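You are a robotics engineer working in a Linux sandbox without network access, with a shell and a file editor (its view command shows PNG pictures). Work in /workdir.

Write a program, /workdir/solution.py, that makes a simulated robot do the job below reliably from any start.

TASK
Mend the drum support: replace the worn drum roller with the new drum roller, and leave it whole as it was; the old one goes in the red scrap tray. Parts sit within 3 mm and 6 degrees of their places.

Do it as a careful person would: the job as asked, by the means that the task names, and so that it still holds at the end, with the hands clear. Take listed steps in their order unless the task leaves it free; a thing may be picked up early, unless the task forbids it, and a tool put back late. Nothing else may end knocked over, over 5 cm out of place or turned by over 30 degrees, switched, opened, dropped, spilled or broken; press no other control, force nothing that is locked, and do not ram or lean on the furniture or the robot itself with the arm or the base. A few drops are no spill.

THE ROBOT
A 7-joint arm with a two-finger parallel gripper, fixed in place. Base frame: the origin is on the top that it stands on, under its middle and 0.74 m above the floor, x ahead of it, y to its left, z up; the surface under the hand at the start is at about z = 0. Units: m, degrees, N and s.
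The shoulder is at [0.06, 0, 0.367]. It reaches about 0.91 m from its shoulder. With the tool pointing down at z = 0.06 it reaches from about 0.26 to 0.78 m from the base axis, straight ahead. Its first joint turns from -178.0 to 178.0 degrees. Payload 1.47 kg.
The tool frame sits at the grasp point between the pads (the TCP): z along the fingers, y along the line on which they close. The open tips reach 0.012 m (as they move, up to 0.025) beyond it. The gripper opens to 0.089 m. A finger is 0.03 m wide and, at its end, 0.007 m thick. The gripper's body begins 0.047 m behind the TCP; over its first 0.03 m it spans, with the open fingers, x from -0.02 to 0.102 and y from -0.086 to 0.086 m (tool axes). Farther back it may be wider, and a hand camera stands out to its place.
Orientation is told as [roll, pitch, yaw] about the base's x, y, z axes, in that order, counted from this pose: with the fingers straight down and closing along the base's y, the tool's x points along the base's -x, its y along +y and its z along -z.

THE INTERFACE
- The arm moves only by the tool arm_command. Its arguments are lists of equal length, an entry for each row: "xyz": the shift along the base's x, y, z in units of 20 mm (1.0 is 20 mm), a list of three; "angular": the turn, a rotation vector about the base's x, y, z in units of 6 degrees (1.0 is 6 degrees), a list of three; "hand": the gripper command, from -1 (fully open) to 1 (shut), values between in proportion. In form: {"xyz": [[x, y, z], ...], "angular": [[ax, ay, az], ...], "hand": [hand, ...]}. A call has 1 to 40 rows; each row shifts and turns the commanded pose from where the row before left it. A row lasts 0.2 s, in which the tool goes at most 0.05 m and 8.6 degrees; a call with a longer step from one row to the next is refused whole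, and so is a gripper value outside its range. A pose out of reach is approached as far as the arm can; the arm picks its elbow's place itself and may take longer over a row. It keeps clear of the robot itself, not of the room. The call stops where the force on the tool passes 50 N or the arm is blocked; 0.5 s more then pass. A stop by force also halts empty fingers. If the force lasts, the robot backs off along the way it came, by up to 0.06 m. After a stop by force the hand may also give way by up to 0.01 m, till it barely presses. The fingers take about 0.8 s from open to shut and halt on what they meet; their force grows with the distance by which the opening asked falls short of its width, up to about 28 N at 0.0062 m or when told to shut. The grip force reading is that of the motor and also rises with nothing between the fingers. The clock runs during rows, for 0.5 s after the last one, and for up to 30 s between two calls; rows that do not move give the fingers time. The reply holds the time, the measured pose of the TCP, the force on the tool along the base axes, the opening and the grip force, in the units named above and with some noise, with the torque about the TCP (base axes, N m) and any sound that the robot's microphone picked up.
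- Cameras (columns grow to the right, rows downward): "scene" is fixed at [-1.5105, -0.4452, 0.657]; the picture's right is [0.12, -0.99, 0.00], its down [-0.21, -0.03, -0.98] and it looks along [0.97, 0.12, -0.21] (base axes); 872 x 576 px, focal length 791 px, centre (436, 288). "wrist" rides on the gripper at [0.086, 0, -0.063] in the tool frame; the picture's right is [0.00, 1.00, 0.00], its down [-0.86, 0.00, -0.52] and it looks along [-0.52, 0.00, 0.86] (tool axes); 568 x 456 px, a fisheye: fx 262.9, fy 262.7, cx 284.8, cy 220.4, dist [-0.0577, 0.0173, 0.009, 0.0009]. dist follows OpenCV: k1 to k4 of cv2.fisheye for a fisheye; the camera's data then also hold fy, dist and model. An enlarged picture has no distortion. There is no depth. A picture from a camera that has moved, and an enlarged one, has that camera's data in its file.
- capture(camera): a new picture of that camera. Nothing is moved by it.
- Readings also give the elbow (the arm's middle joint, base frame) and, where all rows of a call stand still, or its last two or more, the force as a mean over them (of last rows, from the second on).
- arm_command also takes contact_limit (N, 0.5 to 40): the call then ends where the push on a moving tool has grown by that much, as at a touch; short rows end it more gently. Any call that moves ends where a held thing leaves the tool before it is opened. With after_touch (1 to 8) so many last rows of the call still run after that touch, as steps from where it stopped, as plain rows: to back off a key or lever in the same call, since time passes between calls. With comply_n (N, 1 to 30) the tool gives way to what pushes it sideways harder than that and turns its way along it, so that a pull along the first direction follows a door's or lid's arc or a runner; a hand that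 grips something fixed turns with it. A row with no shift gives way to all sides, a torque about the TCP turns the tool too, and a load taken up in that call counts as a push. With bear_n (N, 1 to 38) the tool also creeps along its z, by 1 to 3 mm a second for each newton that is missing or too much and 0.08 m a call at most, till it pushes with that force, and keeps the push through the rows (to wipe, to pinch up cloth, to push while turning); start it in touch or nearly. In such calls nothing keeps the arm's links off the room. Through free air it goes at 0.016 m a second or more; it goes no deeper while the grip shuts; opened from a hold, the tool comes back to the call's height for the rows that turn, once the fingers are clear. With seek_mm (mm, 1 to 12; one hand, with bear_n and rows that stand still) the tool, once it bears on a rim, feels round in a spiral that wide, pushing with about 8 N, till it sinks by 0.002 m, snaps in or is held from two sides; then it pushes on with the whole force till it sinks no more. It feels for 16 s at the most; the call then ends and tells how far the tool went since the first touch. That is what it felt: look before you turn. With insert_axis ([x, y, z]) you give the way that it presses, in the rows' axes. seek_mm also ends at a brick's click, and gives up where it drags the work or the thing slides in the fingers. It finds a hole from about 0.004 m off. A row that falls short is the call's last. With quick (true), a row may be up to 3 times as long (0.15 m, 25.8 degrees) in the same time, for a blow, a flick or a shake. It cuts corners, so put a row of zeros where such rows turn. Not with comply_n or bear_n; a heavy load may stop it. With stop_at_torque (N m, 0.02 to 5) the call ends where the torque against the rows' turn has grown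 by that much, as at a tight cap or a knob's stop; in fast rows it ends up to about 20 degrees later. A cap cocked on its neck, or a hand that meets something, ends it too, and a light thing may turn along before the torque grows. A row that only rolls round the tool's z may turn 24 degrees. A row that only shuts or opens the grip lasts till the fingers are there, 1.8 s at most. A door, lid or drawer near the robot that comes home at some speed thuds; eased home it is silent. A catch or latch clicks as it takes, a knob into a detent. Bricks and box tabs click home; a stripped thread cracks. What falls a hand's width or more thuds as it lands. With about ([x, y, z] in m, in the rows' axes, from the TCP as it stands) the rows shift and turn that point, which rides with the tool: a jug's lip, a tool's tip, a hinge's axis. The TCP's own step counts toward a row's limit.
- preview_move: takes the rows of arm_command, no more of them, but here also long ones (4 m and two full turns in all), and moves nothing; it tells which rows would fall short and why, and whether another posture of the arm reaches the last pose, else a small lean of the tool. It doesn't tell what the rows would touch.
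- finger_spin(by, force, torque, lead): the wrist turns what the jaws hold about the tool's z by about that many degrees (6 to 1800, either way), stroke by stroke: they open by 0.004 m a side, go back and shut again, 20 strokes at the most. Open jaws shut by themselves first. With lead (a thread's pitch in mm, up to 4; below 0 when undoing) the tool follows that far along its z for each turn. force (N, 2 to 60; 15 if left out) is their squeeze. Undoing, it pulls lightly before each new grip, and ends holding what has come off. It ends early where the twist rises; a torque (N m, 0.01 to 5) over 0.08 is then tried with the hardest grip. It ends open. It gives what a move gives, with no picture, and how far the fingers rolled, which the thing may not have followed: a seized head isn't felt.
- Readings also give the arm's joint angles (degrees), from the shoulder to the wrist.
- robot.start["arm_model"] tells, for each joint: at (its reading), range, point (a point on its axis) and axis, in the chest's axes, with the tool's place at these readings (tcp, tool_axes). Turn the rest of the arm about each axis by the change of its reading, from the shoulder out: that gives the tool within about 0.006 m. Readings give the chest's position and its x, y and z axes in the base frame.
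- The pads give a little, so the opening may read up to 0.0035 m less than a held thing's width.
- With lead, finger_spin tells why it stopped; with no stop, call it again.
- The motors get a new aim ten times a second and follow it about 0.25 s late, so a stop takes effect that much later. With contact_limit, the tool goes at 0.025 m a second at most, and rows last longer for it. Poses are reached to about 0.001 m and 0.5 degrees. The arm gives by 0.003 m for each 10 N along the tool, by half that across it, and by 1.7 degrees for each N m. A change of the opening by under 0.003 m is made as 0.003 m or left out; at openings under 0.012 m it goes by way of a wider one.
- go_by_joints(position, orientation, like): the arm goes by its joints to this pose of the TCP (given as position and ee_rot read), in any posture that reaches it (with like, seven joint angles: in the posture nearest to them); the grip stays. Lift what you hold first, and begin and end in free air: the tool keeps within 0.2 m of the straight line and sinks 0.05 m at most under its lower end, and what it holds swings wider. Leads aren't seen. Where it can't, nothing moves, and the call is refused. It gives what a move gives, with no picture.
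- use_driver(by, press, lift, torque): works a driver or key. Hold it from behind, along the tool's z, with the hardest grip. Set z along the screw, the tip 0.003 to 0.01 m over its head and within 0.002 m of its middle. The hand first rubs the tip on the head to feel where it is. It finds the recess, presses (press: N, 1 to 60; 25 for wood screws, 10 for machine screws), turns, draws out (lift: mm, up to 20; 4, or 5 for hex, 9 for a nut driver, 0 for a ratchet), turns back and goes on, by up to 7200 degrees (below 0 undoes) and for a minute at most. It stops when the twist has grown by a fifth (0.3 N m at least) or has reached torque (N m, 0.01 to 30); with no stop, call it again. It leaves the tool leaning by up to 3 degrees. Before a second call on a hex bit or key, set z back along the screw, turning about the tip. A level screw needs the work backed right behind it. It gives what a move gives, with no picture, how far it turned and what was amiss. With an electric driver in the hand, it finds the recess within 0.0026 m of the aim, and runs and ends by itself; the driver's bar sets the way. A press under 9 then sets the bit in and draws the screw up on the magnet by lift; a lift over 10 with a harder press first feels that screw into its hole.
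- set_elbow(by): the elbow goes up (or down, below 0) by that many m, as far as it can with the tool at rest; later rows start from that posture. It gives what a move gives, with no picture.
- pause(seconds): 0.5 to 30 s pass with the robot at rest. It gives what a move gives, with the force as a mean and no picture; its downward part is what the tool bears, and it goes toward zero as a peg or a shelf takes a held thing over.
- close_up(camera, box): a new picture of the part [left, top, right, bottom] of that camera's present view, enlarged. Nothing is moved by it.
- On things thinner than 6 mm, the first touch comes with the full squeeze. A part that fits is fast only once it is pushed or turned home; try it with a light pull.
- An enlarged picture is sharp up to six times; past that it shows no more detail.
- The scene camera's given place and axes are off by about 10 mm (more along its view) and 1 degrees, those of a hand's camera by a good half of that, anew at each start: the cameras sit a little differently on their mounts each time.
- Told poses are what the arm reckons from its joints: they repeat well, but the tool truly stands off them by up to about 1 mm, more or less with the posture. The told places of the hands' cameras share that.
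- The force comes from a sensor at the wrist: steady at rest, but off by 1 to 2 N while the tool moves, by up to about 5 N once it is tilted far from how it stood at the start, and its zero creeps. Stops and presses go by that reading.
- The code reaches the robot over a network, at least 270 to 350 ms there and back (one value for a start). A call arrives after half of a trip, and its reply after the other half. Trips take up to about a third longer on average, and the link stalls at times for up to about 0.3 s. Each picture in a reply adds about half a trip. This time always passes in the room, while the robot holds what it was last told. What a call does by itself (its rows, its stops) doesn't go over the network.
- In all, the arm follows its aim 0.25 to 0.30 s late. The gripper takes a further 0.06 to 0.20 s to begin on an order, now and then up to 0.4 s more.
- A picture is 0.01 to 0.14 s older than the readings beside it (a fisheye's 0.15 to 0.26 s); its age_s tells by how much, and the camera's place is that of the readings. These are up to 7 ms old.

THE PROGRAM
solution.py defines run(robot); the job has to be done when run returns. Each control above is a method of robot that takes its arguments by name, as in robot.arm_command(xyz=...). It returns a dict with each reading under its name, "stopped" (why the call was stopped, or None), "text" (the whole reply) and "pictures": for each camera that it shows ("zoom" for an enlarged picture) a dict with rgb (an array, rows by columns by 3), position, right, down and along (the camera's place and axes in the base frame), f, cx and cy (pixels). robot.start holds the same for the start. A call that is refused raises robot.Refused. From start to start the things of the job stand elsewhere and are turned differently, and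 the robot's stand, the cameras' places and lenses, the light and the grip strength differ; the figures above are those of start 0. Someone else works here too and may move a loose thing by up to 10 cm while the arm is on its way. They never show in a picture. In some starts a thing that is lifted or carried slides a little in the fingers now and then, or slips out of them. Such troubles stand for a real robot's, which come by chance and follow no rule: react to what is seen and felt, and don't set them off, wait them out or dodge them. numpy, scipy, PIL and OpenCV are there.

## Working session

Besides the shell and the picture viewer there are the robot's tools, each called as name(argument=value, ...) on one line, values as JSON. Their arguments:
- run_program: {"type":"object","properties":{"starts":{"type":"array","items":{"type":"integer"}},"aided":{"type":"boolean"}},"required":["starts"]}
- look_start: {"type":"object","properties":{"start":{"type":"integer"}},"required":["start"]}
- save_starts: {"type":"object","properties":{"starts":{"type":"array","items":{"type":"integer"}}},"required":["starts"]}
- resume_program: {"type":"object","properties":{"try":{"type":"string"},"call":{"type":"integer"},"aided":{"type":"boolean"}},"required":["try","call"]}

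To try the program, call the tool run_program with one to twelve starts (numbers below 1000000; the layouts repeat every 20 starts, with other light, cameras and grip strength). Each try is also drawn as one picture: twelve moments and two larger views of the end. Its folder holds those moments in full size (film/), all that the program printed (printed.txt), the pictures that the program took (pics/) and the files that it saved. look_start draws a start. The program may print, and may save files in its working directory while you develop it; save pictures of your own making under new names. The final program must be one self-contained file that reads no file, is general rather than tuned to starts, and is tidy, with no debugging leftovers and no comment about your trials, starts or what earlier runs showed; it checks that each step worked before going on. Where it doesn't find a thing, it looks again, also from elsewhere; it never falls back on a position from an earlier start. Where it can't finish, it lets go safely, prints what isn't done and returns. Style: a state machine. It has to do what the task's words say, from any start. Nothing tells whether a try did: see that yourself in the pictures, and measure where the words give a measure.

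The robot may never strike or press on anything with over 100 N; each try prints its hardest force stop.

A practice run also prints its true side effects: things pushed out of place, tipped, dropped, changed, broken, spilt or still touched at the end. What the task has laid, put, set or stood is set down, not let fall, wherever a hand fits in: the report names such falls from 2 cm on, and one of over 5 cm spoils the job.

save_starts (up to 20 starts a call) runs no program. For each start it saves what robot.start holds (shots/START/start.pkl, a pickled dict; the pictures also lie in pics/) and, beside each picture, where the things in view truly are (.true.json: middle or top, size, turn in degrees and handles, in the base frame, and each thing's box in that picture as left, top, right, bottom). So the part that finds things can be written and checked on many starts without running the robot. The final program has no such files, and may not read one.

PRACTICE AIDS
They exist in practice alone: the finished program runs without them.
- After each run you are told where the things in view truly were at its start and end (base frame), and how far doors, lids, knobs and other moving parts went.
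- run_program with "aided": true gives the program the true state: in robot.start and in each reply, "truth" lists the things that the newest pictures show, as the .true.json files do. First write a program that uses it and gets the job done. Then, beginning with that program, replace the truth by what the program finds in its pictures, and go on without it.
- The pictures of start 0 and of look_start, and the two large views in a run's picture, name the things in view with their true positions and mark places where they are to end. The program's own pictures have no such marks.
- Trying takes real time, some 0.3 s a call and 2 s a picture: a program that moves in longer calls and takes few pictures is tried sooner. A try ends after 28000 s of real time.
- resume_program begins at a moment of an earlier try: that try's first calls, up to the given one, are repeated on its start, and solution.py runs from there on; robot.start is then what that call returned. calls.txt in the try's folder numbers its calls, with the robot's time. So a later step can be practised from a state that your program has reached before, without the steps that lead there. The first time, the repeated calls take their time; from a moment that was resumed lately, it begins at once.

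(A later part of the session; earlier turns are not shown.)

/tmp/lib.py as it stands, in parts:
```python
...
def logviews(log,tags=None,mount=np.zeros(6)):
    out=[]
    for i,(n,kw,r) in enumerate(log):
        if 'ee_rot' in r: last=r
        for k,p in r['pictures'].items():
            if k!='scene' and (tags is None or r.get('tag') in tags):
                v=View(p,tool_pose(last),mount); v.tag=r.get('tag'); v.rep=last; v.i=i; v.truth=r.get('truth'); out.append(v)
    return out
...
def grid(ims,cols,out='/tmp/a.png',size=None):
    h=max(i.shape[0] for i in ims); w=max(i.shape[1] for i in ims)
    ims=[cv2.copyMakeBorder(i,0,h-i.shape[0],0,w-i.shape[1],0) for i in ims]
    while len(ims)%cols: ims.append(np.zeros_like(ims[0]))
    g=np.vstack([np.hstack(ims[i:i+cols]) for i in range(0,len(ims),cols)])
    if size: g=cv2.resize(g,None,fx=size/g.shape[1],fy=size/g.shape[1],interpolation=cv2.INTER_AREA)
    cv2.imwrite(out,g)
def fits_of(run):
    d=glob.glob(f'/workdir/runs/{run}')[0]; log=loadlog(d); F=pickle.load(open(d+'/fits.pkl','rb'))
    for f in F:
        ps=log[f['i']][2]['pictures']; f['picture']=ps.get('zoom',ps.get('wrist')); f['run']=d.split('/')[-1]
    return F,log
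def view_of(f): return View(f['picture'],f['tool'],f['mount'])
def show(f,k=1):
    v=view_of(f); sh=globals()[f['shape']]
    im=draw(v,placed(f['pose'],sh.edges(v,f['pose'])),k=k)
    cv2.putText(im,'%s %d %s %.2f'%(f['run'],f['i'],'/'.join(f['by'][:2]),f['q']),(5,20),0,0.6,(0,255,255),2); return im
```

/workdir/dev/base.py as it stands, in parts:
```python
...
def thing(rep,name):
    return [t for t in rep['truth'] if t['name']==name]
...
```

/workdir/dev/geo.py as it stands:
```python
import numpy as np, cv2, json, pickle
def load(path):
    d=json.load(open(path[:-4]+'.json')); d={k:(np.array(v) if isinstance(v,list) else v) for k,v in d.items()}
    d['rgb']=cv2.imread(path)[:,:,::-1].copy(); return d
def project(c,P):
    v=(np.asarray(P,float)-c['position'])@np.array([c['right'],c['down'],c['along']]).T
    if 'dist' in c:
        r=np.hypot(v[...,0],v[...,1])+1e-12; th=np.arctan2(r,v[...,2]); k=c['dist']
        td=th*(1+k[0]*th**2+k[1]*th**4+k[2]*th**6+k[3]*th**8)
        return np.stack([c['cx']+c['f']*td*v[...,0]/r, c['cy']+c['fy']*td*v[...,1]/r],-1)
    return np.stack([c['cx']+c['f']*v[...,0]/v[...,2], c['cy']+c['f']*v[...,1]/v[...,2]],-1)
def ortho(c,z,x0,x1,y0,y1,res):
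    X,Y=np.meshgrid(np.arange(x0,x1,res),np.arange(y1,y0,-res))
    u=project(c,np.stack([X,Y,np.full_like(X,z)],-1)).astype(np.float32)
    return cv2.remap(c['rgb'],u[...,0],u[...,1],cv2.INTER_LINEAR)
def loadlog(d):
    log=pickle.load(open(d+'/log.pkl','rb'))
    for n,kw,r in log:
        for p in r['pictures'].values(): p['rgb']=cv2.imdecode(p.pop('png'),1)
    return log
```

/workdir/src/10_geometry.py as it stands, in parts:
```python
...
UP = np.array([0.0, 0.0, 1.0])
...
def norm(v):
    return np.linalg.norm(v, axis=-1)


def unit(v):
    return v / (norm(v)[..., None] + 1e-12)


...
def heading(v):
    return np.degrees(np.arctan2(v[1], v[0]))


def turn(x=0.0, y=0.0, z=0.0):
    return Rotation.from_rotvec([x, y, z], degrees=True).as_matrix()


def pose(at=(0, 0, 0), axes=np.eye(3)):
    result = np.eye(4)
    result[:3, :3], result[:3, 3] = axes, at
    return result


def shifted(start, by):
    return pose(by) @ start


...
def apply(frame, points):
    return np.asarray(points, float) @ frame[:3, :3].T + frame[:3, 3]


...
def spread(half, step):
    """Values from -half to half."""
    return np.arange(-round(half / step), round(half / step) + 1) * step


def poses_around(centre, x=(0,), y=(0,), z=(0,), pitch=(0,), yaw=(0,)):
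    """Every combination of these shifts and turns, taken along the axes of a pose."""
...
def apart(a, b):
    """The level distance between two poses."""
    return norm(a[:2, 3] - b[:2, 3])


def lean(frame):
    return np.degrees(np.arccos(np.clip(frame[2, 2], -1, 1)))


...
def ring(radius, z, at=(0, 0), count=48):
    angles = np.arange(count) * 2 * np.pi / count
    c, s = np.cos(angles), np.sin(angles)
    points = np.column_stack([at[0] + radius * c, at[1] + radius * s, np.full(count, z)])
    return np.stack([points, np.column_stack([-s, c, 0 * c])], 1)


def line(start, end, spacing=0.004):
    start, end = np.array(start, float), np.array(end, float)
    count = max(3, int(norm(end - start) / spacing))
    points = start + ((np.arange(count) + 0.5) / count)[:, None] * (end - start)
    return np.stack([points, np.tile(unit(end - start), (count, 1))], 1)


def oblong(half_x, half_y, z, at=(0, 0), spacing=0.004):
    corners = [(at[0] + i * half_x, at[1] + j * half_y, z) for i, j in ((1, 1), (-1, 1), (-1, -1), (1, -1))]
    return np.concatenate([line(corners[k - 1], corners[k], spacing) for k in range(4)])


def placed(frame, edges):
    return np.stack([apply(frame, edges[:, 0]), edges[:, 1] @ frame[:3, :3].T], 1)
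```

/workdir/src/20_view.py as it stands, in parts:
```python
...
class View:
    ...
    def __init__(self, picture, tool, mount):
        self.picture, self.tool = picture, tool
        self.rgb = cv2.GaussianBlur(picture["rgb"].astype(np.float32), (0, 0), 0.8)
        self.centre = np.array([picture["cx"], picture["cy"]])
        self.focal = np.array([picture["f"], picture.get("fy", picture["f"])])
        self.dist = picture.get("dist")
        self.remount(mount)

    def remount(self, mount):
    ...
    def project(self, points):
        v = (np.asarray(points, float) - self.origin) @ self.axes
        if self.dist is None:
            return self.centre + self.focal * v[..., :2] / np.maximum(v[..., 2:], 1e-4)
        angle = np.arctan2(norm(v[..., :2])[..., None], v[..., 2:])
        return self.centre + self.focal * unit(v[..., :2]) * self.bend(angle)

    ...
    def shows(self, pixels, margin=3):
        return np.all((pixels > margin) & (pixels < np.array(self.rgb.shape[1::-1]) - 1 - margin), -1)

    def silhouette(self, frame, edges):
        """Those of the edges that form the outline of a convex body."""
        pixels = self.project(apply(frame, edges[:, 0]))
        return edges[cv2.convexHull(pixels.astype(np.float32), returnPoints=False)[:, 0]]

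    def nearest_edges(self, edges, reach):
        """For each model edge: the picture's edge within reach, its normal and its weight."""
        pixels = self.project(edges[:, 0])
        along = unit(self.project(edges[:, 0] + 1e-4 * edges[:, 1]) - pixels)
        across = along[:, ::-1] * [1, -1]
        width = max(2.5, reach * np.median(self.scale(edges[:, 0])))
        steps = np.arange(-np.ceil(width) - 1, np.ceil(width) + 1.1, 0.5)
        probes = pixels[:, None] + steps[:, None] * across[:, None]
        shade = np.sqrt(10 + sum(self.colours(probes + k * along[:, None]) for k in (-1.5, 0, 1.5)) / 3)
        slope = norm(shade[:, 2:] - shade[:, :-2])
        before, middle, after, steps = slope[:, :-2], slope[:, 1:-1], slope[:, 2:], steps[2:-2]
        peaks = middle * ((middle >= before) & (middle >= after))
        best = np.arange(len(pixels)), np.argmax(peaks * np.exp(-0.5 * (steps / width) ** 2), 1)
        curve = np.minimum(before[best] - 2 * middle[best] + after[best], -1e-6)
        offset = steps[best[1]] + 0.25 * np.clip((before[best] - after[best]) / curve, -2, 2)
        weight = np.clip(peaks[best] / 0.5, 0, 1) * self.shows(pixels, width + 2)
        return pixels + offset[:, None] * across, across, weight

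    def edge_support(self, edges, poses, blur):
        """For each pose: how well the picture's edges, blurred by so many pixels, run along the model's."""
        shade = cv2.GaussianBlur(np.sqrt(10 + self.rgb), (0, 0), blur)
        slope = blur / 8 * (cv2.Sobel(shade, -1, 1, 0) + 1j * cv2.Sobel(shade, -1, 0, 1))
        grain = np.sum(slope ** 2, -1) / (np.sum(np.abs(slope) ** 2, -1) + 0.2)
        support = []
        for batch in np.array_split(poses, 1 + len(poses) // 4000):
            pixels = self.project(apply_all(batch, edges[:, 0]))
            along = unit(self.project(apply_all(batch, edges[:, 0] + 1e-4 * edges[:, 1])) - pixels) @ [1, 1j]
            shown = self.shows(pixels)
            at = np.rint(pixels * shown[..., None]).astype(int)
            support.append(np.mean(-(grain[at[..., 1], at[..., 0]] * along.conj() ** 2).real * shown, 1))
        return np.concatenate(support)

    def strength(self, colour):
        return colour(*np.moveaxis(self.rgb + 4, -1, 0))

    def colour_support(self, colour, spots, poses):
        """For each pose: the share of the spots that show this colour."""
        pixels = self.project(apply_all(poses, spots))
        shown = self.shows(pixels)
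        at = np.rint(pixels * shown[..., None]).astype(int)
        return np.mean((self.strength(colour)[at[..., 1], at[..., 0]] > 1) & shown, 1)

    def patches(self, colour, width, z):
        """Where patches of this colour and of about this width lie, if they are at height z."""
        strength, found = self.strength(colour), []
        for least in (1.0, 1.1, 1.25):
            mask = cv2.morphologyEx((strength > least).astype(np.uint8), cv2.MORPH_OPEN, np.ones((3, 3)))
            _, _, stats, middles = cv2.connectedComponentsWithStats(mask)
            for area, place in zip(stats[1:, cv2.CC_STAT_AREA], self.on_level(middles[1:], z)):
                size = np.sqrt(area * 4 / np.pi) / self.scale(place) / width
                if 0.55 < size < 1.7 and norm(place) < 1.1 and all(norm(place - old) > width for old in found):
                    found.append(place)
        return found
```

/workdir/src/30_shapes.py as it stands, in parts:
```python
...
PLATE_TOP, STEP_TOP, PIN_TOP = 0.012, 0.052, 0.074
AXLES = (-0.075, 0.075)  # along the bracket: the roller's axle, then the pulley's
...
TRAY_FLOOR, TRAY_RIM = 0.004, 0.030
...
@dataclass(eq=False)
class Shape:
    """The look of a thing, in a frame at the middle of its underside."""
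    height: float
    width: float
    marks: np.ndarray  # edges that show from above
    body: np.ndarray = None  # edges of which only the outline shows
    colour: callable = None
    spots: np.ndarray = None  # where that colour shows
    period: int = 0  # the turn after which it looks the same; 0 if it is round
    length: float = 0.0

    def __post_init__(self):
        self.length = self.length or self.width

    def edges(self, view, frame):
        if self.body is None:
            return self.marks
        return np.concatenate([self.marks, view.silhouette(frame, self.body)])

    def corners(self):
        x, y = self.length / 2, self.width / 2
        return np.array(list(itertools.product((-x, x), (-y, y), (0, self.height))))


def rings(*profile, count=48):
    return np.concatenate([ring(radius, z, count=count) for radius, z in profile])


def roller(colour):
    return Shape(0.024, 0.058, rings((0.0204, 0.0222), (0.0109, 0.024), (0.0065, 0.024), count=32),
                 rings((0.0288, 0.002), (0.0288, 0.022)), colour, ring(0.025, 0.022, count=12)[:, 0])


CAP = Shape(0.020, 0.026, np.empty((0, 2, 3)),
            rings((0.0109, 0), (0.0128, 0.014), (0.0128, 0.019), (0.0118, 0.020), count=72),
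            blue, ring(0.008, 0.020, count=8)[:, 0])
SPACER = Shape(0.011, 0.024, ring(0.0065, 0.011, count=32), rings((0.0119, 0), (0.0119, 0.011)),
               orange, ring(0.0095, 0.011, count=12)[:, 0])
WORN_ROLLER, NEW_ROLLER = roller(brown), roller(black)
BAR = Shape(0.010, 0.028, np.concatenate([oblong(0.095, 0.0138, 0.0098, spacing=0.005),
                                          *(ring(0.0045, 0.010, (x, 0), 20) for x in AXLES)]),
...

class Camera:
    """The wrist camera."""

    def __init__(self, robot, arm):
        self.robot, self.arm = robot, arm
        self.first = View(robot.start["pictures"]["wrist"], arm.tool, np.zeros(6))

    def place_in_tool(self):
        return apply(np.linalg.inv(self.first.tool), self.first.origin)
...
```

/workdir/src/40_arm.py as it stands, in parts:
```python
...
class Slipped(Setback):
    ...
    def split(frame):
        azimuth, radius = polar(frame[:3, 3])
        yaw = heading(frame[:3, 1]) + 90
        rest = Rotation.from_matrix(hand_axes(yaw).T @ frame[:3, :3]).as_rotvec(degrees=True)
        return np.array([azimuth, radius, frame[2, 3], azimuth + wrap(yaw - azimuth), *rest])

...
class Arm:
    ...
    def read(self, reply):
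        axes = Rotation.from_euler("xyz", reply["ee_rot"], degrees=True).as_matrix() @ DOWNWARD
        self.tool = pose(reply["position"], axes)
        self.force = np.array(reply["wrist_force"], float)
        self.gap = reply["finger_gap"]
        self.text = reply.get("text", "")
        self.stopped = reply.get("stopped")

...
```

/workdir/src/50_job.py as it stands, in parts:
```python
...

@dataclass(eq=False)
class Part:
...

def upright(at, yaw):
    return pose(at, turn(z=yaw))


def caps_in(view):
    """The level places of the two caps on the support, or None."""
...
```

run_program(starts=[0,1,2,3,4,5,6,7], aided=true)

```text
start 0: the program ran to its end; ended at 169 s after 117 calls; force stops 0; side effects: none; picture: runs/013_start0/film.png
truly, at the start (base frame, m): support bracket middle [0.355, 0.234, 0.037], turned 15.0 degrees; new drum roller middle [0.01, 0.243, 0.016], turned -6.0 degrees; idler pulley middle [0.427, 0.254, 0.028], turned 15.0 degrees; keeper bar middle [0.355, 0.234, 0.057], turned 15.0 degrees; axle cap middle [0.282, 0.215, 0.073], turned 15.0 degrees; axle cap middle [0.427, 0.254, 0.073], turned 15.0 degrees; worn drum roller middle [0.282, 0.215, 0.028], turned 15.0 degrees; red scrap tray top [0.639, 0.261, 0.004], turned -2.0 degrees; drum support leaflet middle [0.344, 0.57, 0.133], turned 0.0 degrees
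truly, at the end (base frame, m): support bracket middle [0.354, 0.234, 0.037], turned 15.0 degrees; new drum roller middle [0.01, 0.243, 0.016], turned -6.0 degrees; idler pulley middle [0.426, 0.254, 0.028], turned 15.0 degrees; keeper bar middle [0.387, 0.145, 0.005], turned 16.0 degrees; axle spacer middle [0.358, 0.077, 0.006], turned 110.0 degrees; axle spacer middle [0.426, 0.254, 0.046], turned 15.0 degrees; axle cap middle [0.346, -0.023, 0.012], turned 1.0 degrees; axle cap middle [0.428, 0.104, 0.012], turned 174.0 degrees; worn drum roller middle [0.282, 0.214, 0.028], turned 15.0 degrees; spares tray middle [0.066, 0.297, 0.007], turned -6.0 degrees; drum support leaflet middle [0.344, 0.57, 0.133], turned 0.0 degrees; scrap tray middle [0.639, 0.261, 0.015], turned -2.0 degrees
truly, parts that move: brown mailing carton back wall turns from 90 (shut) to 0 (open) degrees: 178 at the start, 178 to 178 on the way, 178 at the end; brown mailing carton back top flap turns from 90 (shut) to 0 (open) degrees: 0 at the start, 0 to 0 on the way, 0 at the end; brown mailing carton back bottom flap turns from 90 (shut) to 0 (open) degrees: 0 at the start, 0 to 0 on the way, 0 at the end
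axle cap 3 [-0.077 -0.246  0.012] tilt 80 yaw 1.0
axle cap 0 [ 0.075 -0.     0.074] tilt 0 yaw 13.0
keeper bar 4 [ 0.007 -0.095  0.005] tilt 0 yaw 16.0
axle spacer 3 [-0.039 -0.153  0.006] tilt 0 yaw 110.0
worn drum roller 0 [-0.076 -0.     0.028] tilt 0 yaw 15.0
The roller is replaced.

start 1: the program ran to its end; ended at 97 s after 63 calls; force stops 0; side effects: none; picture: runs/013_start1/film.png
truly, at the start (base frame, m): support bracket middle [0.22, -0.383, 0.037], turned 128.0 degrees; new drum roller middle [0.492, -0.616, 0.016], turned 135.0 degrees; idler pulley middle [0.174, -0.324, 0.028], turned 128.0 degrees; keeper bar middle [0.22, -0.383, 0.057], turned 128.0 degrees; axle cap middle [0.266, -0.443, 0.073], turned 128.0 degrees; axle cap middle [0.174, -0.324, 0.073], turned 128.0 degrees; worn drum roller middle [0.266, -0.443, 0.028], turned 128.0 degrees; red scrap tray top [0.065, -0.205, 0.004], turned 131.0 degrees; scrap tray middle [0.065, -0.205, 0.015], turned 131.0 degrees; drum support leaflet middle [0.032, -0.617, 0.133], turned 139.0 degrees
truly, at the end (base frame, m): support bracket middle [0.221, -0.382, 0.037], turned 128.0 degrees; new drum roller middle [0.492, -0.616, 0.016], turned 135.0 degrees; idler pulley middle [0.174, -0.323, 0.028], turned 128.0 degrees; keeper bar middle [0.221, -0.383, 0.057], turned 128.0 degrees; axle cap middle [0.267, -0.442, 0.074], turned 139.0 degrees; axle cap middle [0.174, -0.323, 0.074], turned 132.0 degrees; worn drum roller middle [0.267, -0.441, 0.028], turned 128.0 degrees; red scrap tray top [0.065, -0.205, 0.004], turned 131.0 degrees; drum support leaflet middle [0.032, -0.617, 0.133], turned 139.0 degrees; scrap tray middle [0.065, -0.205, 0.015],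 turned 131.0 degrees; spares tray middle [0.414, -0.623, 0.007], turned 135.0 degrees
axle cap 1 [-0.074 -0.     0.074] tilt 0 yaw 133.0
axle cap 0 [ 0.076 -0.     0.074] tilt 0 yaw 129.0
State.LIFT it slipped out of the fingers

start 2: the program ran to its end; ended at 166 s after 113 calls; force stops 0; side effects: none; picture: runs/013_start2/film.png
truly, at the start (base frame, m): support bracket middle [0.466, -0.167, 0.037], turned 176.0 degrees; new drum roller middle [0.837, -0.181, 0.016], turned -175.0 degrees; idler pulley middle [0.391, -0.162, 0.028], turned 176.0 degrees; keeper bar middle [0.466, -0.167, 0.057], turned 176.0 degrees; axle cap middle [0.541, -0.172, 0.073], turned 176.0 degrees; axle cap middle [0.391, -0.162, 0.073], turned 176.0 degrees; worn drum roller middle [0.541, -0.172, 0.028], turned 176.0 degrees; red scrap tray top [0.194, -0.212, 0.004], turned 172.0 degrees
truly, at the end (base frame, m): support bracket middle [0.466, -0.166, 0.037], turned 177.0 degrees; new drum roller middle [0.837, -0.181, 0.016], turned -175.0 degrees; idler pulley middle [0.391, -0.162, 0.028], turned 177.0 degrees; keeper bar middle [0.476, -0.076, 0.005], turned -180.0 degrees; axle spacer middle [0.527, 0.093, 0.006], turned 88.0 degrees; axle spacer middle [0.391, -0.162, 0.046], turned 177.0 degrees; axle cap middle [0.653, -0.277, 0.012], turned -102.0 degrees; axle cap middle [0.483, 0.124, 0.012], turned 67.0 degrees; worn drum roller middle [0.551, -0.098, 0.022], turned 176.0 degrees; red scrap tray top [0.194, -0.212, 0.004], turned 172.0 degrees; spares tray middle [0.792, -0.245, 0.007], turned -175.0 degrees; drum support leaflet middle [0.52, -0.513, 0.133], turned -176.0 degrees; scrap tray middle [0.194, -0.212, 0.015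], turned 172.0 degrees
axle cap 0 [-0.194  0.097  0.012] tilt 79 yaw -102.0
axle cap 2 [ 0.036 -0.105  0.012] tilt 79 yaw -131.0
keeper bar 3 [-0.004 -0.092  0.005] tilt 180 yaw -180.0
axle spacer 1 [-0.075 -0.002  0.046] tilt 0 yaw 179.0
worn drum roller 4 [-0.08  -0.075  0.022] tilt 0 yaw 176.0
The roller is replaced.

start 3: the program ran to its end; ended at 152 s after 100 calls; force stops 0; side effects: none; picture: runs/013_start3/film.png
truly, at the start (base frame, m): support bracket middle [0.447, 0.16, 0.037], turned -153.0 degrees; new drum roller middle [0.684, 0.421, 0.016], turned -134.0 degrees; idler pulley middle [0.38, 0.126, 0.028], turned -153.0 degrees; keeper bar middle [0.447, 0.16, 0.057], turned -153.0 degrees; axle cap middle [0.513, 0.194, 0.073], turned -153.0 degrees; axle cap middle [0.38, 0.126, 0.073], turned -153.0 degrees; worn drum roller middle [0.513, 0.194, 0.028], turned -153.0 degrees; red scrap tray top [0.283, -0.009, 0.004], turned -141.0 degrees; drum support leaflet middle [0.701, -0.006, 0.133], turned -133.0 degrees; scrap tray middle [0.283, -0.009, 0.015], turned -141.0 degrees
truly, at the end (base frame, m): 
axle cap 2 [-0.076 -0.338  0.01 ] tilt 180 yaw -2.0
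axle cap 3 [ 0.067 -0.122  0.012] tilt 79 yaw -136.0
keeper bar 2 not seen
axle spacer 1 not seen
worn drum roller 1 not seen
The roller is replaced.

start 4: the program ran to its end; ended at 168 s after 113 calls; force stops 0; side effects: none; picture: runs/013_start4/film.png
truly, at the start (base frame, m): support bracket middle [0.457, 0.272, 0.037], turned -135.0 degrees; new drum roller middle [0.684, 0.484, 0.016], turned -137.0 degrees; idler pulley middle [0.404, 0.22, 0.028], turned -135.0 degrees; keeper bar middle [0.457, 0.272, 0.057], turned -135.0 degrees; axle cap middle [0.511, 0.325, 0.073], turned -135.0 degrees; axle cap middle [0.404, 0.22, 0.073], turned -135.0 degrees; worn drum roller middle [0.511, 0.325, 0.028], turned -135.0 degrees; red scrap tray top [0.253, 0.023, 0.004], turned -116.0 degrees
truly, at the end (base frame, m): support bracket middle [0.456, 0.272, 0.037], turned -135.0 degrees; new drum roller middle [0.684, 0.484, 0.016], turned -137.0 degrees; idler pulley middle [0.403, 0.219, 0.028], turned -135.0 degrees; keeper bar middle [0.394, 0.342, 0.005], turned -128.0 degrees; axle spacer middle [0.451, 0.353, 0.011], turned -162.0 degrees; axle spacer middle [0.403, 0.219, 0.046], turned -135.0 degrees; axle cap middle [0.268, 0.303, 0.012], turned -158.0 degrees; worn drum roller middle [0.475, 0.386, 0.032], turned -107.0 degrees; red scrap tray top [0.253, 0.023, 0.004], turned -116.0 degrees; spares tray middle [0.688, 0.406, 0.007], turned -137.0 degrees; drum support leaflet middle [0.703, 0.068, 0.133], turned -134.0 degrees
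axle cap 1 [-0.075 -0.001  0.074] tilt 0 yaw -137.0
axle cap 1 [ 0.077 -0.001  0.074] tilt 0 yaw -135.0
keeper bar 4 [-0.004 -0.088  0.005] tilt 0 yaw -133.0
axle spacer 3 [-0.058 -0.066  0.011] tilt 90 yaw -148.0
worn drum roller 3 [-0.092 -0.069  0.032] tilt 0 yaw -107.0
The roller is replaced.

start 5: the program ran to its end; ended at 167 s after 108 calls; force stops 0; side effects: none; picture: runs/013_start5/film.png
truly, at the start (base frame, m): support bracket middle [0.368, 0.223, 0.037], turned 12.0 degrees; new drum roller middle [0.007, 0.243, 0.016], turned -5.0 degrees; idler pulley middle [0.441, 0.238, 0.028], turned 12.0 degrees; keeper bar middle [0.368, 0.223, 0.057], turned 12.0 degrees; axle cap middle [0.295, 0.208, 0.073], turned 12.0 degrees; axle cap middle [0.441, 0.238, 0.073], turned 12.0 degrees; worn drum roller middle [0.295, 0.208, 0.028], turned 12.0 degrees; red scrap tray top [0.656, 0.27, 0.004], turned 27.0 degrees; scrap tray middle [0.656, 0.27, 0.015], turned 27.0 degrees
truly, at the end (base frame, m): support bracket middle [0.367, 0.22, 0.037], turned 11.0 degrees; new drum roller middle [0.007, 0.243, 0.016], turned -5.0 degrees; idler pulley middle [0.441, 0.234, 0.028], turned 11.0 degrees; keeper bar middle [0.389, 0.142, 0.005], turned 15.0 degrees; axle spacer middle [0.278, 0.142, 0.012], turned -88.0 degrees; axle spacer middle [0.441, 0.234, 0.046], turned 12.0 degrees; axle cap middle [0.346, 0.083, 0.012], turned 19.0 degrees; axle cap middle [0.458, 0.269, 0.024], turned -4.0 degrees; worn drum roller middle [0.323, 0.106, 0.027], turned 11.0 degrees; red scrap tray top [0.656, 0.27, 0.004], turned 27.0 degrees; spares tray middle [0.063, 0.297, 0.007], turned -5.0 degrees; scrap tray middle [0.656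, 0.27, 0.015], turned 27.0 degrees
axle cap 1 [-0.075  0.001  0.074] tilt 0 yaw 1.0
axle cap 0 [0.097 0.026 0.024] tilt 96 yaw -8.0
keeper bar 3 [ 0.003 -0.083  0.005] tilt 180 yaw 15.0
axle spacer 3 not seen
worn drum roller 4 [-0.069 -0.105  0.027] tilt 12 yaw 11.0
The roller is replaced.

start 6: the program ran to its end; ended at 127 s after 82 calls; force stops 0; side effects: none; picture: runs/013_start6/film.png
truly, at the start (base frame, m): support bracket middle [0.468, -0.239, 0.037], turned 156.0 degrees; new drum roller middle [0.794, -0.243, 0.016], turned 180.0 degrees; idler pulley middle [0.399, -0.208, 0.028], turned 156.0 degrees; keeper bar middle [0.468, -0.239, 0.057], turned 156.0 degrees; axle cap middle [0.536, -0.269, 0.073], turned 156.0 degrees; axle cap middle [0.399, -0.208, 0.073], turned 156.0 degrees; worn drum roller middle [0.536, -0.269, 0.028], turned 156.0 degrees; red scrap tray top [0.178, -0.272, 0.004], turned 176.0 degrees; scrap tray middle [0.178, -0.272, 0.015], turned 176.0 degrees; drum support leaflet middle [0.495, -0.545, 0.133], turned 179.0 degrees
truly, at the end (base frame, m): support bracket middle [0.468, -0.239, 0.037], turned 156.0 degrees; new drum roller middle [0.794, -0.243, 0.016], turned 180.0 degrees; idler pulley middle [0.399, -0.208, 0.028], turned 156.0 degrees; keeper bar middle [0.468, -0.238, 0.057], turned 156.0 degrees; axle cap middle [0.523, -0.223, 0.021], turned -105.0 degrees; axle cap middle [0.494, 0.004, 0.012], turned 147.0 degrees; worn drum roller middle [0.536, -0.269, 0.028], turned 156.0 degrees; red scrap tray top [0.178, -0.272, 0.004], turned 176.0 degrees; drum support leaflet middle [0.495, -0.545, 0.133], turned 179.0 degrees; scrap tray middle [0.178, -0.272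, 0.015], turned 176.0 degrees; spares tray middle [0.743, -0.303, 0.007], turned 180.0 degrees
axle cap 1 [-0.075  0.     0.074] tilt 0 yaw 148.0
axle cap 4 [ 0.073 -0.233  0.012] tilt 79 yaw 147.0
keeper bar 0 [-0.    -0.001  0.057] tilt 0 yaw 156.0
State.LOCATE it is not where it was expected

start 7: the program ran to its end; ended at 127 s after 82 calls; force stops 0; side effects: none; picture: runs/013_start7/film.png
truly, at the start (base frame, m): support bracket middle [0.4, 0.145, 0.037], turned -121.0 degrees; new drum roller middle [0.65, 0.395, 0.016], turned -134.0 degrees; idler pulley middle [0.361, 0.081, 0.028], turned -121.0 degrees; keeper bar middle [0.4, 0.145, 0.057], turned -121.0 degrees; axle spacer middle [0.438, 0.21, 0.046], turned -121.0 degrees; axle cap middle [0.438, 0.21, 0.073], turned -121.0 degrees; axle cap middle [0.361, 0.081, 0.073], turned -121.0 degrees; worn drum roller middle [0.438, 0.21, 0.028], turned -121.0 degrees; red scrap tray top [0.243, -0.043, 0.004], turned -121.0 degrees; drum support leaflet middle [0.671, -0.019, 0.133], turned -135.0 degrees; scrap tray middle [0.243, -0.043, 0.015], turned -121.0 degrees
truly, at the end (base frame, m): support bracket middle [0.399, 0.146, 0.037], turned -121.0 degrees; new drum roller middle [0.65, 0.395, 0.016], turned -134.0 degrees; idler pulley middle [0.36, 0.081, 0.028], turned -121.0 degrees; keeper bar middle [0.399, 0.145, 0.057], turned -121.0 degrees; axle spacer middle [0.438, 0.21, 0.046], turned -121.0 degrees; axle cap middle [0.517, 0.106, 0.012], turned 133.0 degrees; axle cap middle [0.292, 0.193, 0.012], turned 165.0 degrees; worn drum roller middle [0.438, 0.21, 0.028], turned -121.0 degrees; red scrap tray top [0.243, -0.043, 0.004], turned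 -121.0 degrees; scrap tray middle [0.243, -0.043, 0.015], turned -121.0 degrees; drum support leaflet middle [0.671, -0.019, 0.133], turned -135.0 degrees
truly, parts that move: brown mailing carton back wall turns from 90 (shut) to 0 (open) degrees: 178 at the start, 178 to 178 on the way, 178 at the end
axle cap 0 [-0.073 -0.001  0.074] tilt 0 yaw -127.0
axle cap 5 [ 0.015 -0.117  0.012] tilt 79 yaw 165.0
keeper bar 1 [ 0.002 -0.001  0.057] tilt 0 yaw -121.0
State.LOCATE it is not where it was expected
```

```bash
cd /workdir && cat > /tmp/t.py <<'E'
exec(open('/tmp/lib.py').read())
ims=[]
for d in sorted(glob.glob('/workdir/runs/013_start*')):
    log=loadlog(d); last=None
    for v in logviews(log):
        if v.tag and v.dist is None and (v.tag['tilt']>5 and v.tag['shape']!='keeper bar' or v.tag['centre'][2]>0.017 and v.tag['shape'].startswith('worn')):
            im=cv2.resize(v.picture['rgb'][:,:,::-1].copy(),(220,220),interpolation=cv2.INTER_AREA)
            cv2.putText(im,'%s %d t%d'%(d[-1],v.i,v.tag['tilt']),(3,14),0,0.5,(0,255,255),1); ims.append(im)
print(len(ims)); grid(ims,7)
E
python /tmp/t.py
```

```text
39
```

View /tmp/a.png

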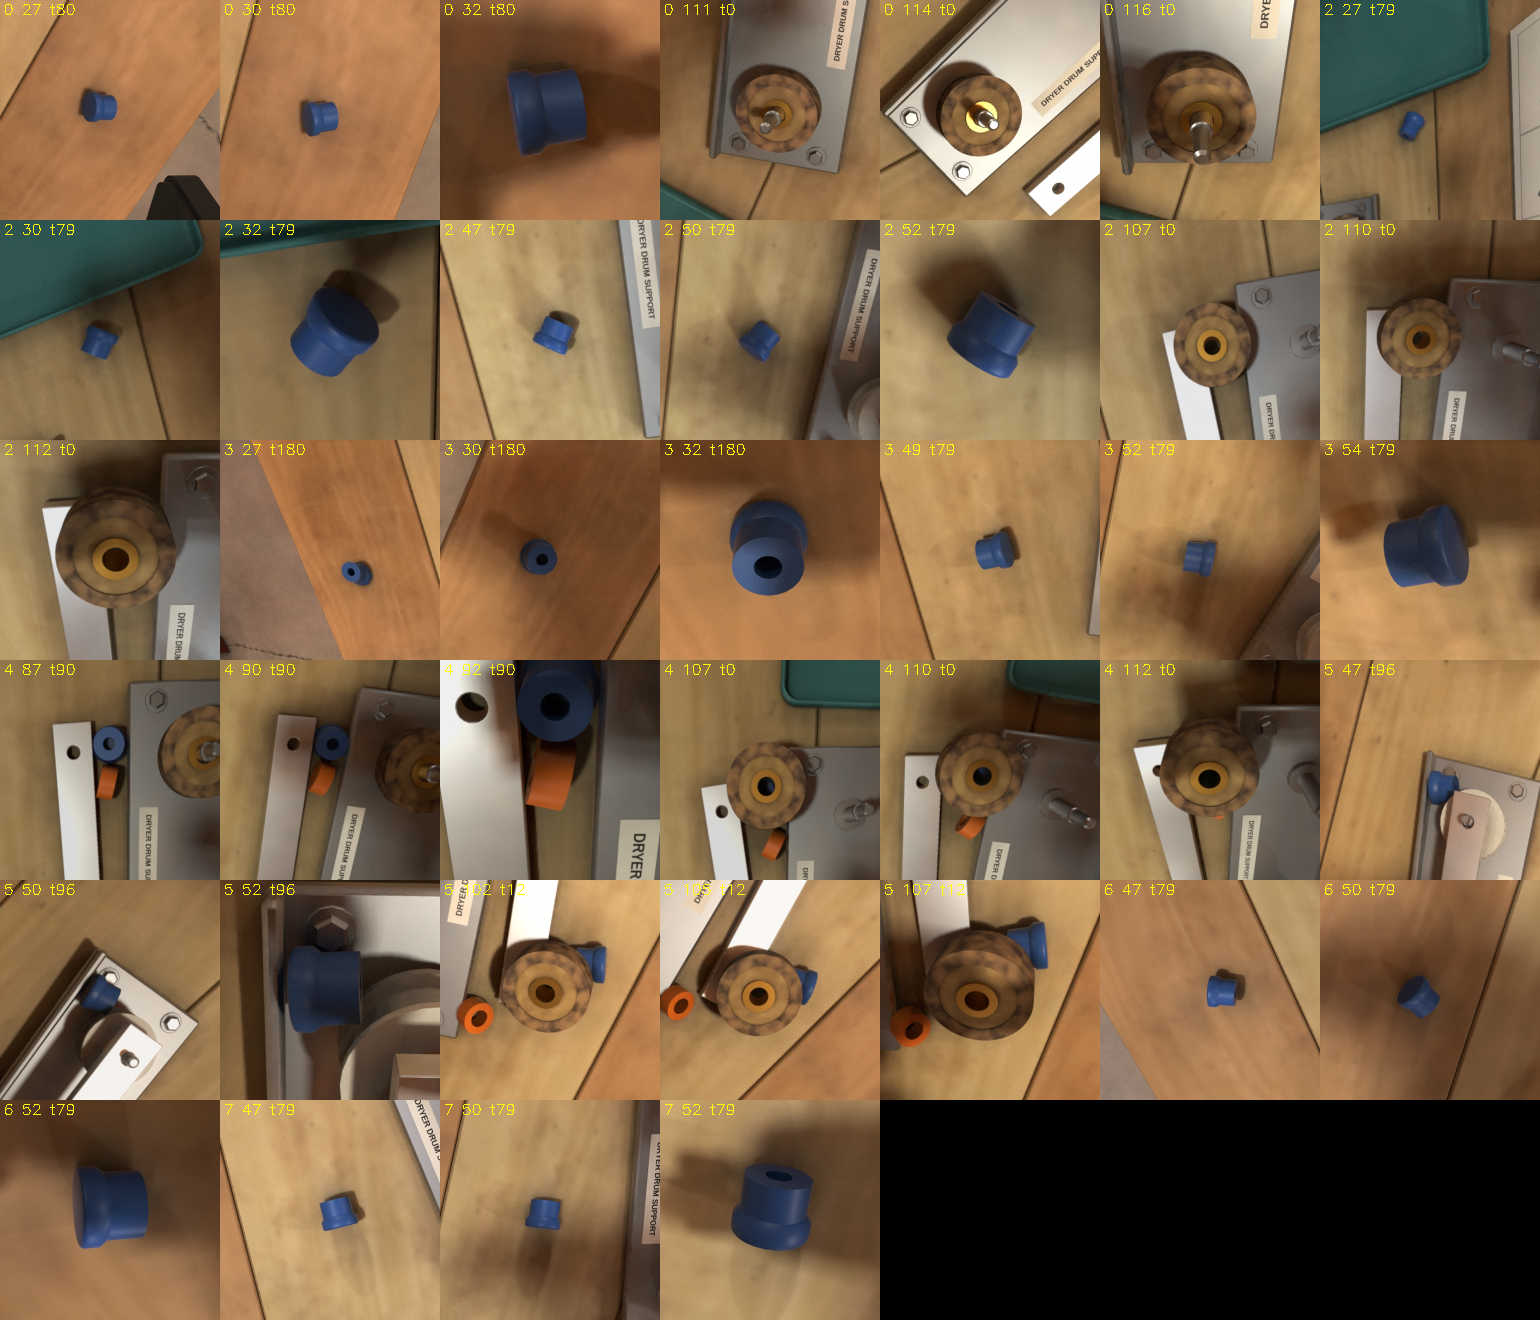

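```bash
cd /workdir && cp -r src src_v1 && python - <<'E'
import re
g=open('src/10_geometry.py').read()
g=g.replace('''def shifted(start, by):''','''def upright(at, yaw):
    return pose(at, turn(z=yaw))


def shifted(start, by):''')
g=g.replace('''def lean(frame):
    return np.degrees(np.arccos(np.clip(frame[2, 2], -1, 1)))
''','''def angle_between(a, b):
    return np.degrees(np.arccos(np.clip(a[:3] @ b[:3], -1, 1)))
''')
g=g.replace("count = max(3, int(norm(end - start) / spacing))","count = max(1, int(norm(end - start) / spacing))")
g=g.replace('''def line(start''','''def rings(*profile, count=32):
    return np.concatenate([ring(radius, z, count=count) for radius, z in profile])


def line(start''')
open('src/10_geometry.py','w').write(g)

v=open('src/20_view.py').read()
a=v.index('    def silhouette'); b=v.index('    def nearest_edges')
v=v[:a]+v[b:]
v=v.replace('''        self.dist = picture.get("dist")
''','''        self.dist = picture.get("dist")
        self.grains = {}
''')
v=v.replace('''    def edge_support(self, edges, poses, blur):
        """For each pose: how well the picture's edges, blurred by so many pixels, run along the model's."""
        shade = cv2.GaussianBlur(np.sqrt(10 + self.rgb), (0, 0), blur)
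        slope = blur / 8 * (cv2.Sobel(shade, -1, 1, 0) + 1j * cv2.Sobel(shade, -1, 0, 1))
        grain = np.sum(slope ** 2, -1) / (np.sum(np.abs(slope) ** 2, -1) + 0.2)
        support = []
''','''    def grain(self, blur):
        """Strength and doubled direction of the edges after a blur of so many pixels, as complex numbers."""
        if blur not in self.grains:
            shade = cv2.GaussianBlur(np.sqrt(10 + self.rgb), (0, 0), blur)
            slope = blur / 8 * (cv2.Sobel(shade, -1, 1, 0) + 1j * cv2.Sobel(shade, -1, 0, 1))
            self.grains[blur] = np.sum(slope ** 2, -1) / (np.sum(np.abs(slope) ** 2, -1) + 0.2)
        return self.grains[blur]

    def edge_support(self, edges, poses, step):
        """For poses about one step apart: how well the picture's edges run along the model's."""
        grain = self.grain(max(1.0, round(1.2 * step * self.scale(poses[len(poses) // 2, :3, 3])) / 2))
        support = []
''')
v=v.replace('''    def strength(self, colour):
        return colour(*np.moveaxis(self.rgb + 4, -1, 0))

''','')
v=v.replace('''        return np.mean((self.strength(colour)[at[..., 1], at[..., 0]] > 1) & shown, 1)''','''        return np.mean((colour(*self.rgb[at[..., 1], at[..., 0]].T + 4).T > 1) & shown, 1)''')
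v=v.replace("strength, found = self.strength(colour), []","strength, found = colour(*self.rgb.T + 4).T, []")
open('src/20_view.py','w').write(v)

s=open('src/30_shapes.py').read()
a=s.index('@dataclass(eq=False)'); b=s.index('class Camera')
s=s[:a]+'''class Shape:
    """The look of a thing from above, in a frame at the middle of its underside."""

    def __init__(self, size, marks, period=0, colour=None, spots=None):
        self.length, self.width, self.height = size
        self.marks = marks
        self.period = period  # the turn after which it looks the same; 0 if it is round
        self.colour, self.spots = colour, spots  # a colour test, and where that colour shows
        self.hull = np.array(list(itertools.product((-0.5, 0.5), (-0.5, 0.5), (0, 1)))) * size
        self.rests = (0,)  # the tilts at which it can lie

    def look(self, view, frame):
        """The edges and the coloured spots that show in this view."""
        return self.marks, self.spots

    def middle(self, frame):
        """A level frame at the middle of the thing."""
        return upright(apply(frame, self.height / 2 * UP), heading(frame[:, 1]) - 90)

    def floor(self, frame):
        return apply(frame, self.hull)[:, 2].min()

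    def around(self, frame, **ranges):
        middle = self.middle(frame)
        return poses_around(middle, **ranges) @ np.linalg.inv(middle) @ frame

    def attitudes(self, frame, step=15):
        """All the ways in which the thing may lie about the middle of this pose."""
        return [self.middle(frame) @ pose(axes=turn(z=yaw) @ turn(y=tilt)) @ pose(-self.height / 2 * UP)
                for tilt in self.rests for yaw in range(0, 360 if tilt % 180 else 1, step)]

    def slid(self, view, frame, level):
        """This pose, moved along the line of sight until the thing rests on that level."""
        ray = self.middle(frame)[:3, 3] - view.origin
        return shifted(frame, ray * (level - self.floor(frame)) / ray[2])


class Round(Shape):
    """A solid of revolution, given by (radius, height) pairs. It can be seen from any side."""

    def __init__(self, profile, marks, colour, spots, rests):
        self.profile = np.array(profile)
        radius, height = self.profile.max(0)
        super().__init__((2 * radius, 2 * radius, height), marks, 0, colour, spots[:, 0])
        self.rims = rings(*profile, count=60)
        self.hull, self.rests = self.rims[::5, 0], rests

    def clear(self, points, eye, sense=1):
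        """For each point: whether the way to the eye (or away from it) does not lead through the solid."""
        probes = points[:, None] + sense * np.geomspace(0.0007, self.width, 14)[:, None] * unit(eye - points)[:, None]
        radii = np.interp(probes[..., 2], *self.profile.T[::-1], 0, 0)
        return np.all(norm(probes[..., :2]) > radii - 0.00003, 1)

    def look(self, view, frame):
        eye = apply(np.linalg.inv(frame), view.origin)
        edges, aside = [self.rims], norm(eye[:2]) + 1e-9
        for (r0, z0), (r1, z1) in zip(self.profile, self.profile[1:]):
            cosine = (r0 + (r1 - r0) * (eye[2] - z0) / (z1 - z0)) / aside
            for sign in (-1, 1) if abs(cosine) < 1 else ():
                out = turn(z=heading(eye) + sign * np.degrees(np.arccos(cosine)))[:, 0]
                edges.append(line(r0 * out + z0 * UP, r1 * out + z1 * UP, self.width / 19 * norm(eye) / aside))
        edges = np.concatenate(edges)
        outline = edges[self.clear(edges[:, 0], eye) & self.clear(edges[:, 0], eye, -1)]
        return (np.concatenate([outline, self.marks[self.clear(self.marks[:, 0], eye)]]),
                self.spots[self.clear(self.spots, eye)])


def roller(colour):
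    face = (0.0204, 0.0018), (0.0109, 0), (0.0065, 0)
    return Round([(0.0109, 0), (0.0109, 0.0017), (0.0278, 0.0018), (0.0288, 0.003), (0.0288, 0.021), (0.0278, 0.0222),
                  (0.0109, 0.0223), (0.0109, 0.024)],
                 rings(*face, *((radius, 0.024 - z) for radius, z in face)), colour,
                 rings((0.025, 0.0015), (0.029, 0.012), (0.025, 0.0225), count=12), (0, 90))


CAP = Round([(0.0109, 0), (0.0109, 0.011), (0.0128, 0.0145), (0.0128, 0.018), (0.0115, 0.020)], rings((0.0042, 0)),
            blue, rings((0.008, 0), (0.011, 0.007), (0.008, 0.020), count=8), (0, 79, 180))
SPACER = Round([(0.0119, 0), (0.0119, 0.011)], rings((0.0065, 0), (0.0065, 0.011)),
               orange, rings((0.0095, 0), (0.012, 0.0055), (0.0095, 0.011), count=12), (0, 90))
WORN_ROLLER, NEW_ROLLER = roller(brown), roller(black)
BAR = Shape((0.190, 0.028, 0.010), np.concatenate([oblong(0.095, 0.0138, 0.0098, spacing=0.005),
                                                   *(ring(0.0045, 0.010, (x, 0), 20) for x in AXLES)]), 180)
PIN = Shape((0.012, 0.012, PIN_TOP), rings((0.0025, PIN_TOP), (0.00395, PIN_TOP - 0.0015)))
TRAY = Shape((0.14, 0.14, TRAY_RIM), oblong(0.0695, 0.0695, TRAY_RIM - 0.001, spacing=0.01), 90,
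             red, oblong(0.058, 0.058, TRAY_RIM, spacing=0.023)[:, 0])
BRACKET = Shape((0.25, 0.10, PIN_TOP), np.concatenate([
    oblong(0.1245, 0.0495, PLATE_TOP, spacing=0.007), oblong(0.040, 0.007, PLATE_TOP, (0, -0.034)),
    ring(0.027, 0.038, (AXLES[1], 0), 24)]), 360)


def likeliest(view, shape, groups, step, count=1):
    """The likeliest poses out of several groups. Within a group they look alike and lie about one step apart."""
    found = []
    for poses in groups:
        edges, spots = shape.look(view, poses[len(poses) // 2])
        score = view.edge_support(edges[::1 + len(edges) // 70], poses, step)
        if shape.colour:
            score += 0.6 * view.colour_support(shape.colour, spots, poses)
        for _ in range(count):
            found.append((score.max(), poses[np.argmax(score)]))
            score[norm(poses[:, :3, 3] - found[-1][1][:3, 3]) < 0.6 * shape.width] = -1
    return [frame for _, frame in sorted(found, key=lambda pair: -pair[0])[:count]]


def fit(view, shape, guess, slack, reach=0.002):
    """Lays the shape's edges on the picture's. Slack: the likely error of the guess along and about its level axes.

    Returns the pose and its quality: the share of edges matched, lessened where the colour is wrong.
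    """
    def moved(u):
        change = u * slack
        return middle @ pose(change[:3], turn(*change[3:])) @ inner

    def misses(u):
        return np.sum((view.project(apply(moved(u), edges[:, 0])) - targets) * normals, 1)

    def residuals(u):
        scaled = misses(u) / np.maximum(reach * scale / 4, 0.4)
        return np.concatenate([weights * np.sign(scaled) * np.sqrt(np.log1p(scaled ** 2)), u / 2])

    middle, u = shape.middle(guess), np.zeros(6)
    inner = np.linalg.inv(middle) @ guess
    for reach in np.geomspace(max(reach, 0.0006), 0.0006, 3):
        edges, spots = shape.look(view, moved(u))
        in_room = placed(moved(u), edges)
        targets, normals, weights = view.nearest_edges(in_room, reach)
        scale = view.scale(in_room[:, 0])
        u = least_squares(residuals, u, max_nfev=20).x
    shown = view.shows(targets, 12)
    quality = np.sum(weights * (np.abs(misses(u)) < np.maximum(0.0003 * scale, 0.8))) / max(shown.sum(), len(edges) / 2)
    if shape.colour:
        quality *= min(1.0, view.colour_support(shape.colour, spots, moved(u)[None])[0] / 0.5)
    return moved(u), quality


def find(view, shape, guesses, span, step=0.0015, rise=0.001, rock=0):
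    """Finds a thing within span of one of the guesses, about rise off its level and rock off its tilt."""
    yaws = spread(6, np.degrees(2 * step / shape.length)) if shape.period else (0,)
    groups = [shape.around(guess, x=spread(span, step), y=spread(span, step), yaw=yaws) for guess in guesses]
    slack = np.array([max(2 * step, rise)] * 2 + [rise, rock, rock, max(rock, 3 if shape.period else 0)])
    starts = likeliest(view, shape, groups, step, min(len(guesses), 6))
    return max((fit(view, shape, start, slack, 1.3 * step) for start in starts), key=lambda found: found[1])


'''+s[b:]
open('src/30_shapes.py','w').write(s)
j=open('src/50_job.py').read()
j=j.replace('''def upright(at, yaw):
    return pose(at, turn(z=yaw))


''','')
open('src/50_job.py','w').write(j)
l=open('/tmp/lib.py').read().replace("sh.edges(v,f['pose'])","sh.look(v,f['pose'])[0]")
open('/tmp/lib.py','w').write(l)
E
cat > /tmp/prof.py <<'E'
exec(open('/tmp/lib.py').read())
import time
# data sets with known level
D={k:[] for k in('CAP','SPACER','WORN_ROLLER','NEW_ROLLER','BAR')}
for d in sorted(glob.glob('/workdir/runs/009_*')+glob.glob('/workdir/runs/010_*')):
    F,log=fits_of(d.split('/')[-1])
    for f in F:
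        if f['by'][1] in('locate','check') and f['shape'] in D and f['q']>0.6:
            z=f['pose'][2,3]; lv={'CAP':(0,0.0625),'SPACER':(0,0.04),'WORN_ROLLER':(0.004,0.016),'NEW_ROLLER':(0,0.004,0.016),'BAR':(0,0.052)}[f['shape']]
            l=min(lv,key=lambda l:abs(l+0.0012-z)); v=view_of(f)
            D[f['shape']].append((f['picture'],f['tool'],f['mount'],globals()[f['shape']].slid(v,f['pose'],l),0))
T=[]
for d in sorted(glob.glob('/workdir/runs/013_*')):
    F,log=fits_of(d.split('/')[-1]); mount=F[-1]['mount']
    for v in logviews(log,mount=mount):
        if v.tag and v.dist is None: T.append((v.picture,v.tool,mount,v.tag,d[-1]+' %d'%v.i))
pickle.dump((D,T),open('/tmp/data.pkl','wb')); print({k:len(x) for k,x in D.items()},len(T))
E
python /tmp/prof.py
```

```text
{'CAP': 94, 'SPACER': 40, 'WORN_ROLLER': 20, 'NEW_ROLLER': 21, 'BAR': 45} 87
```

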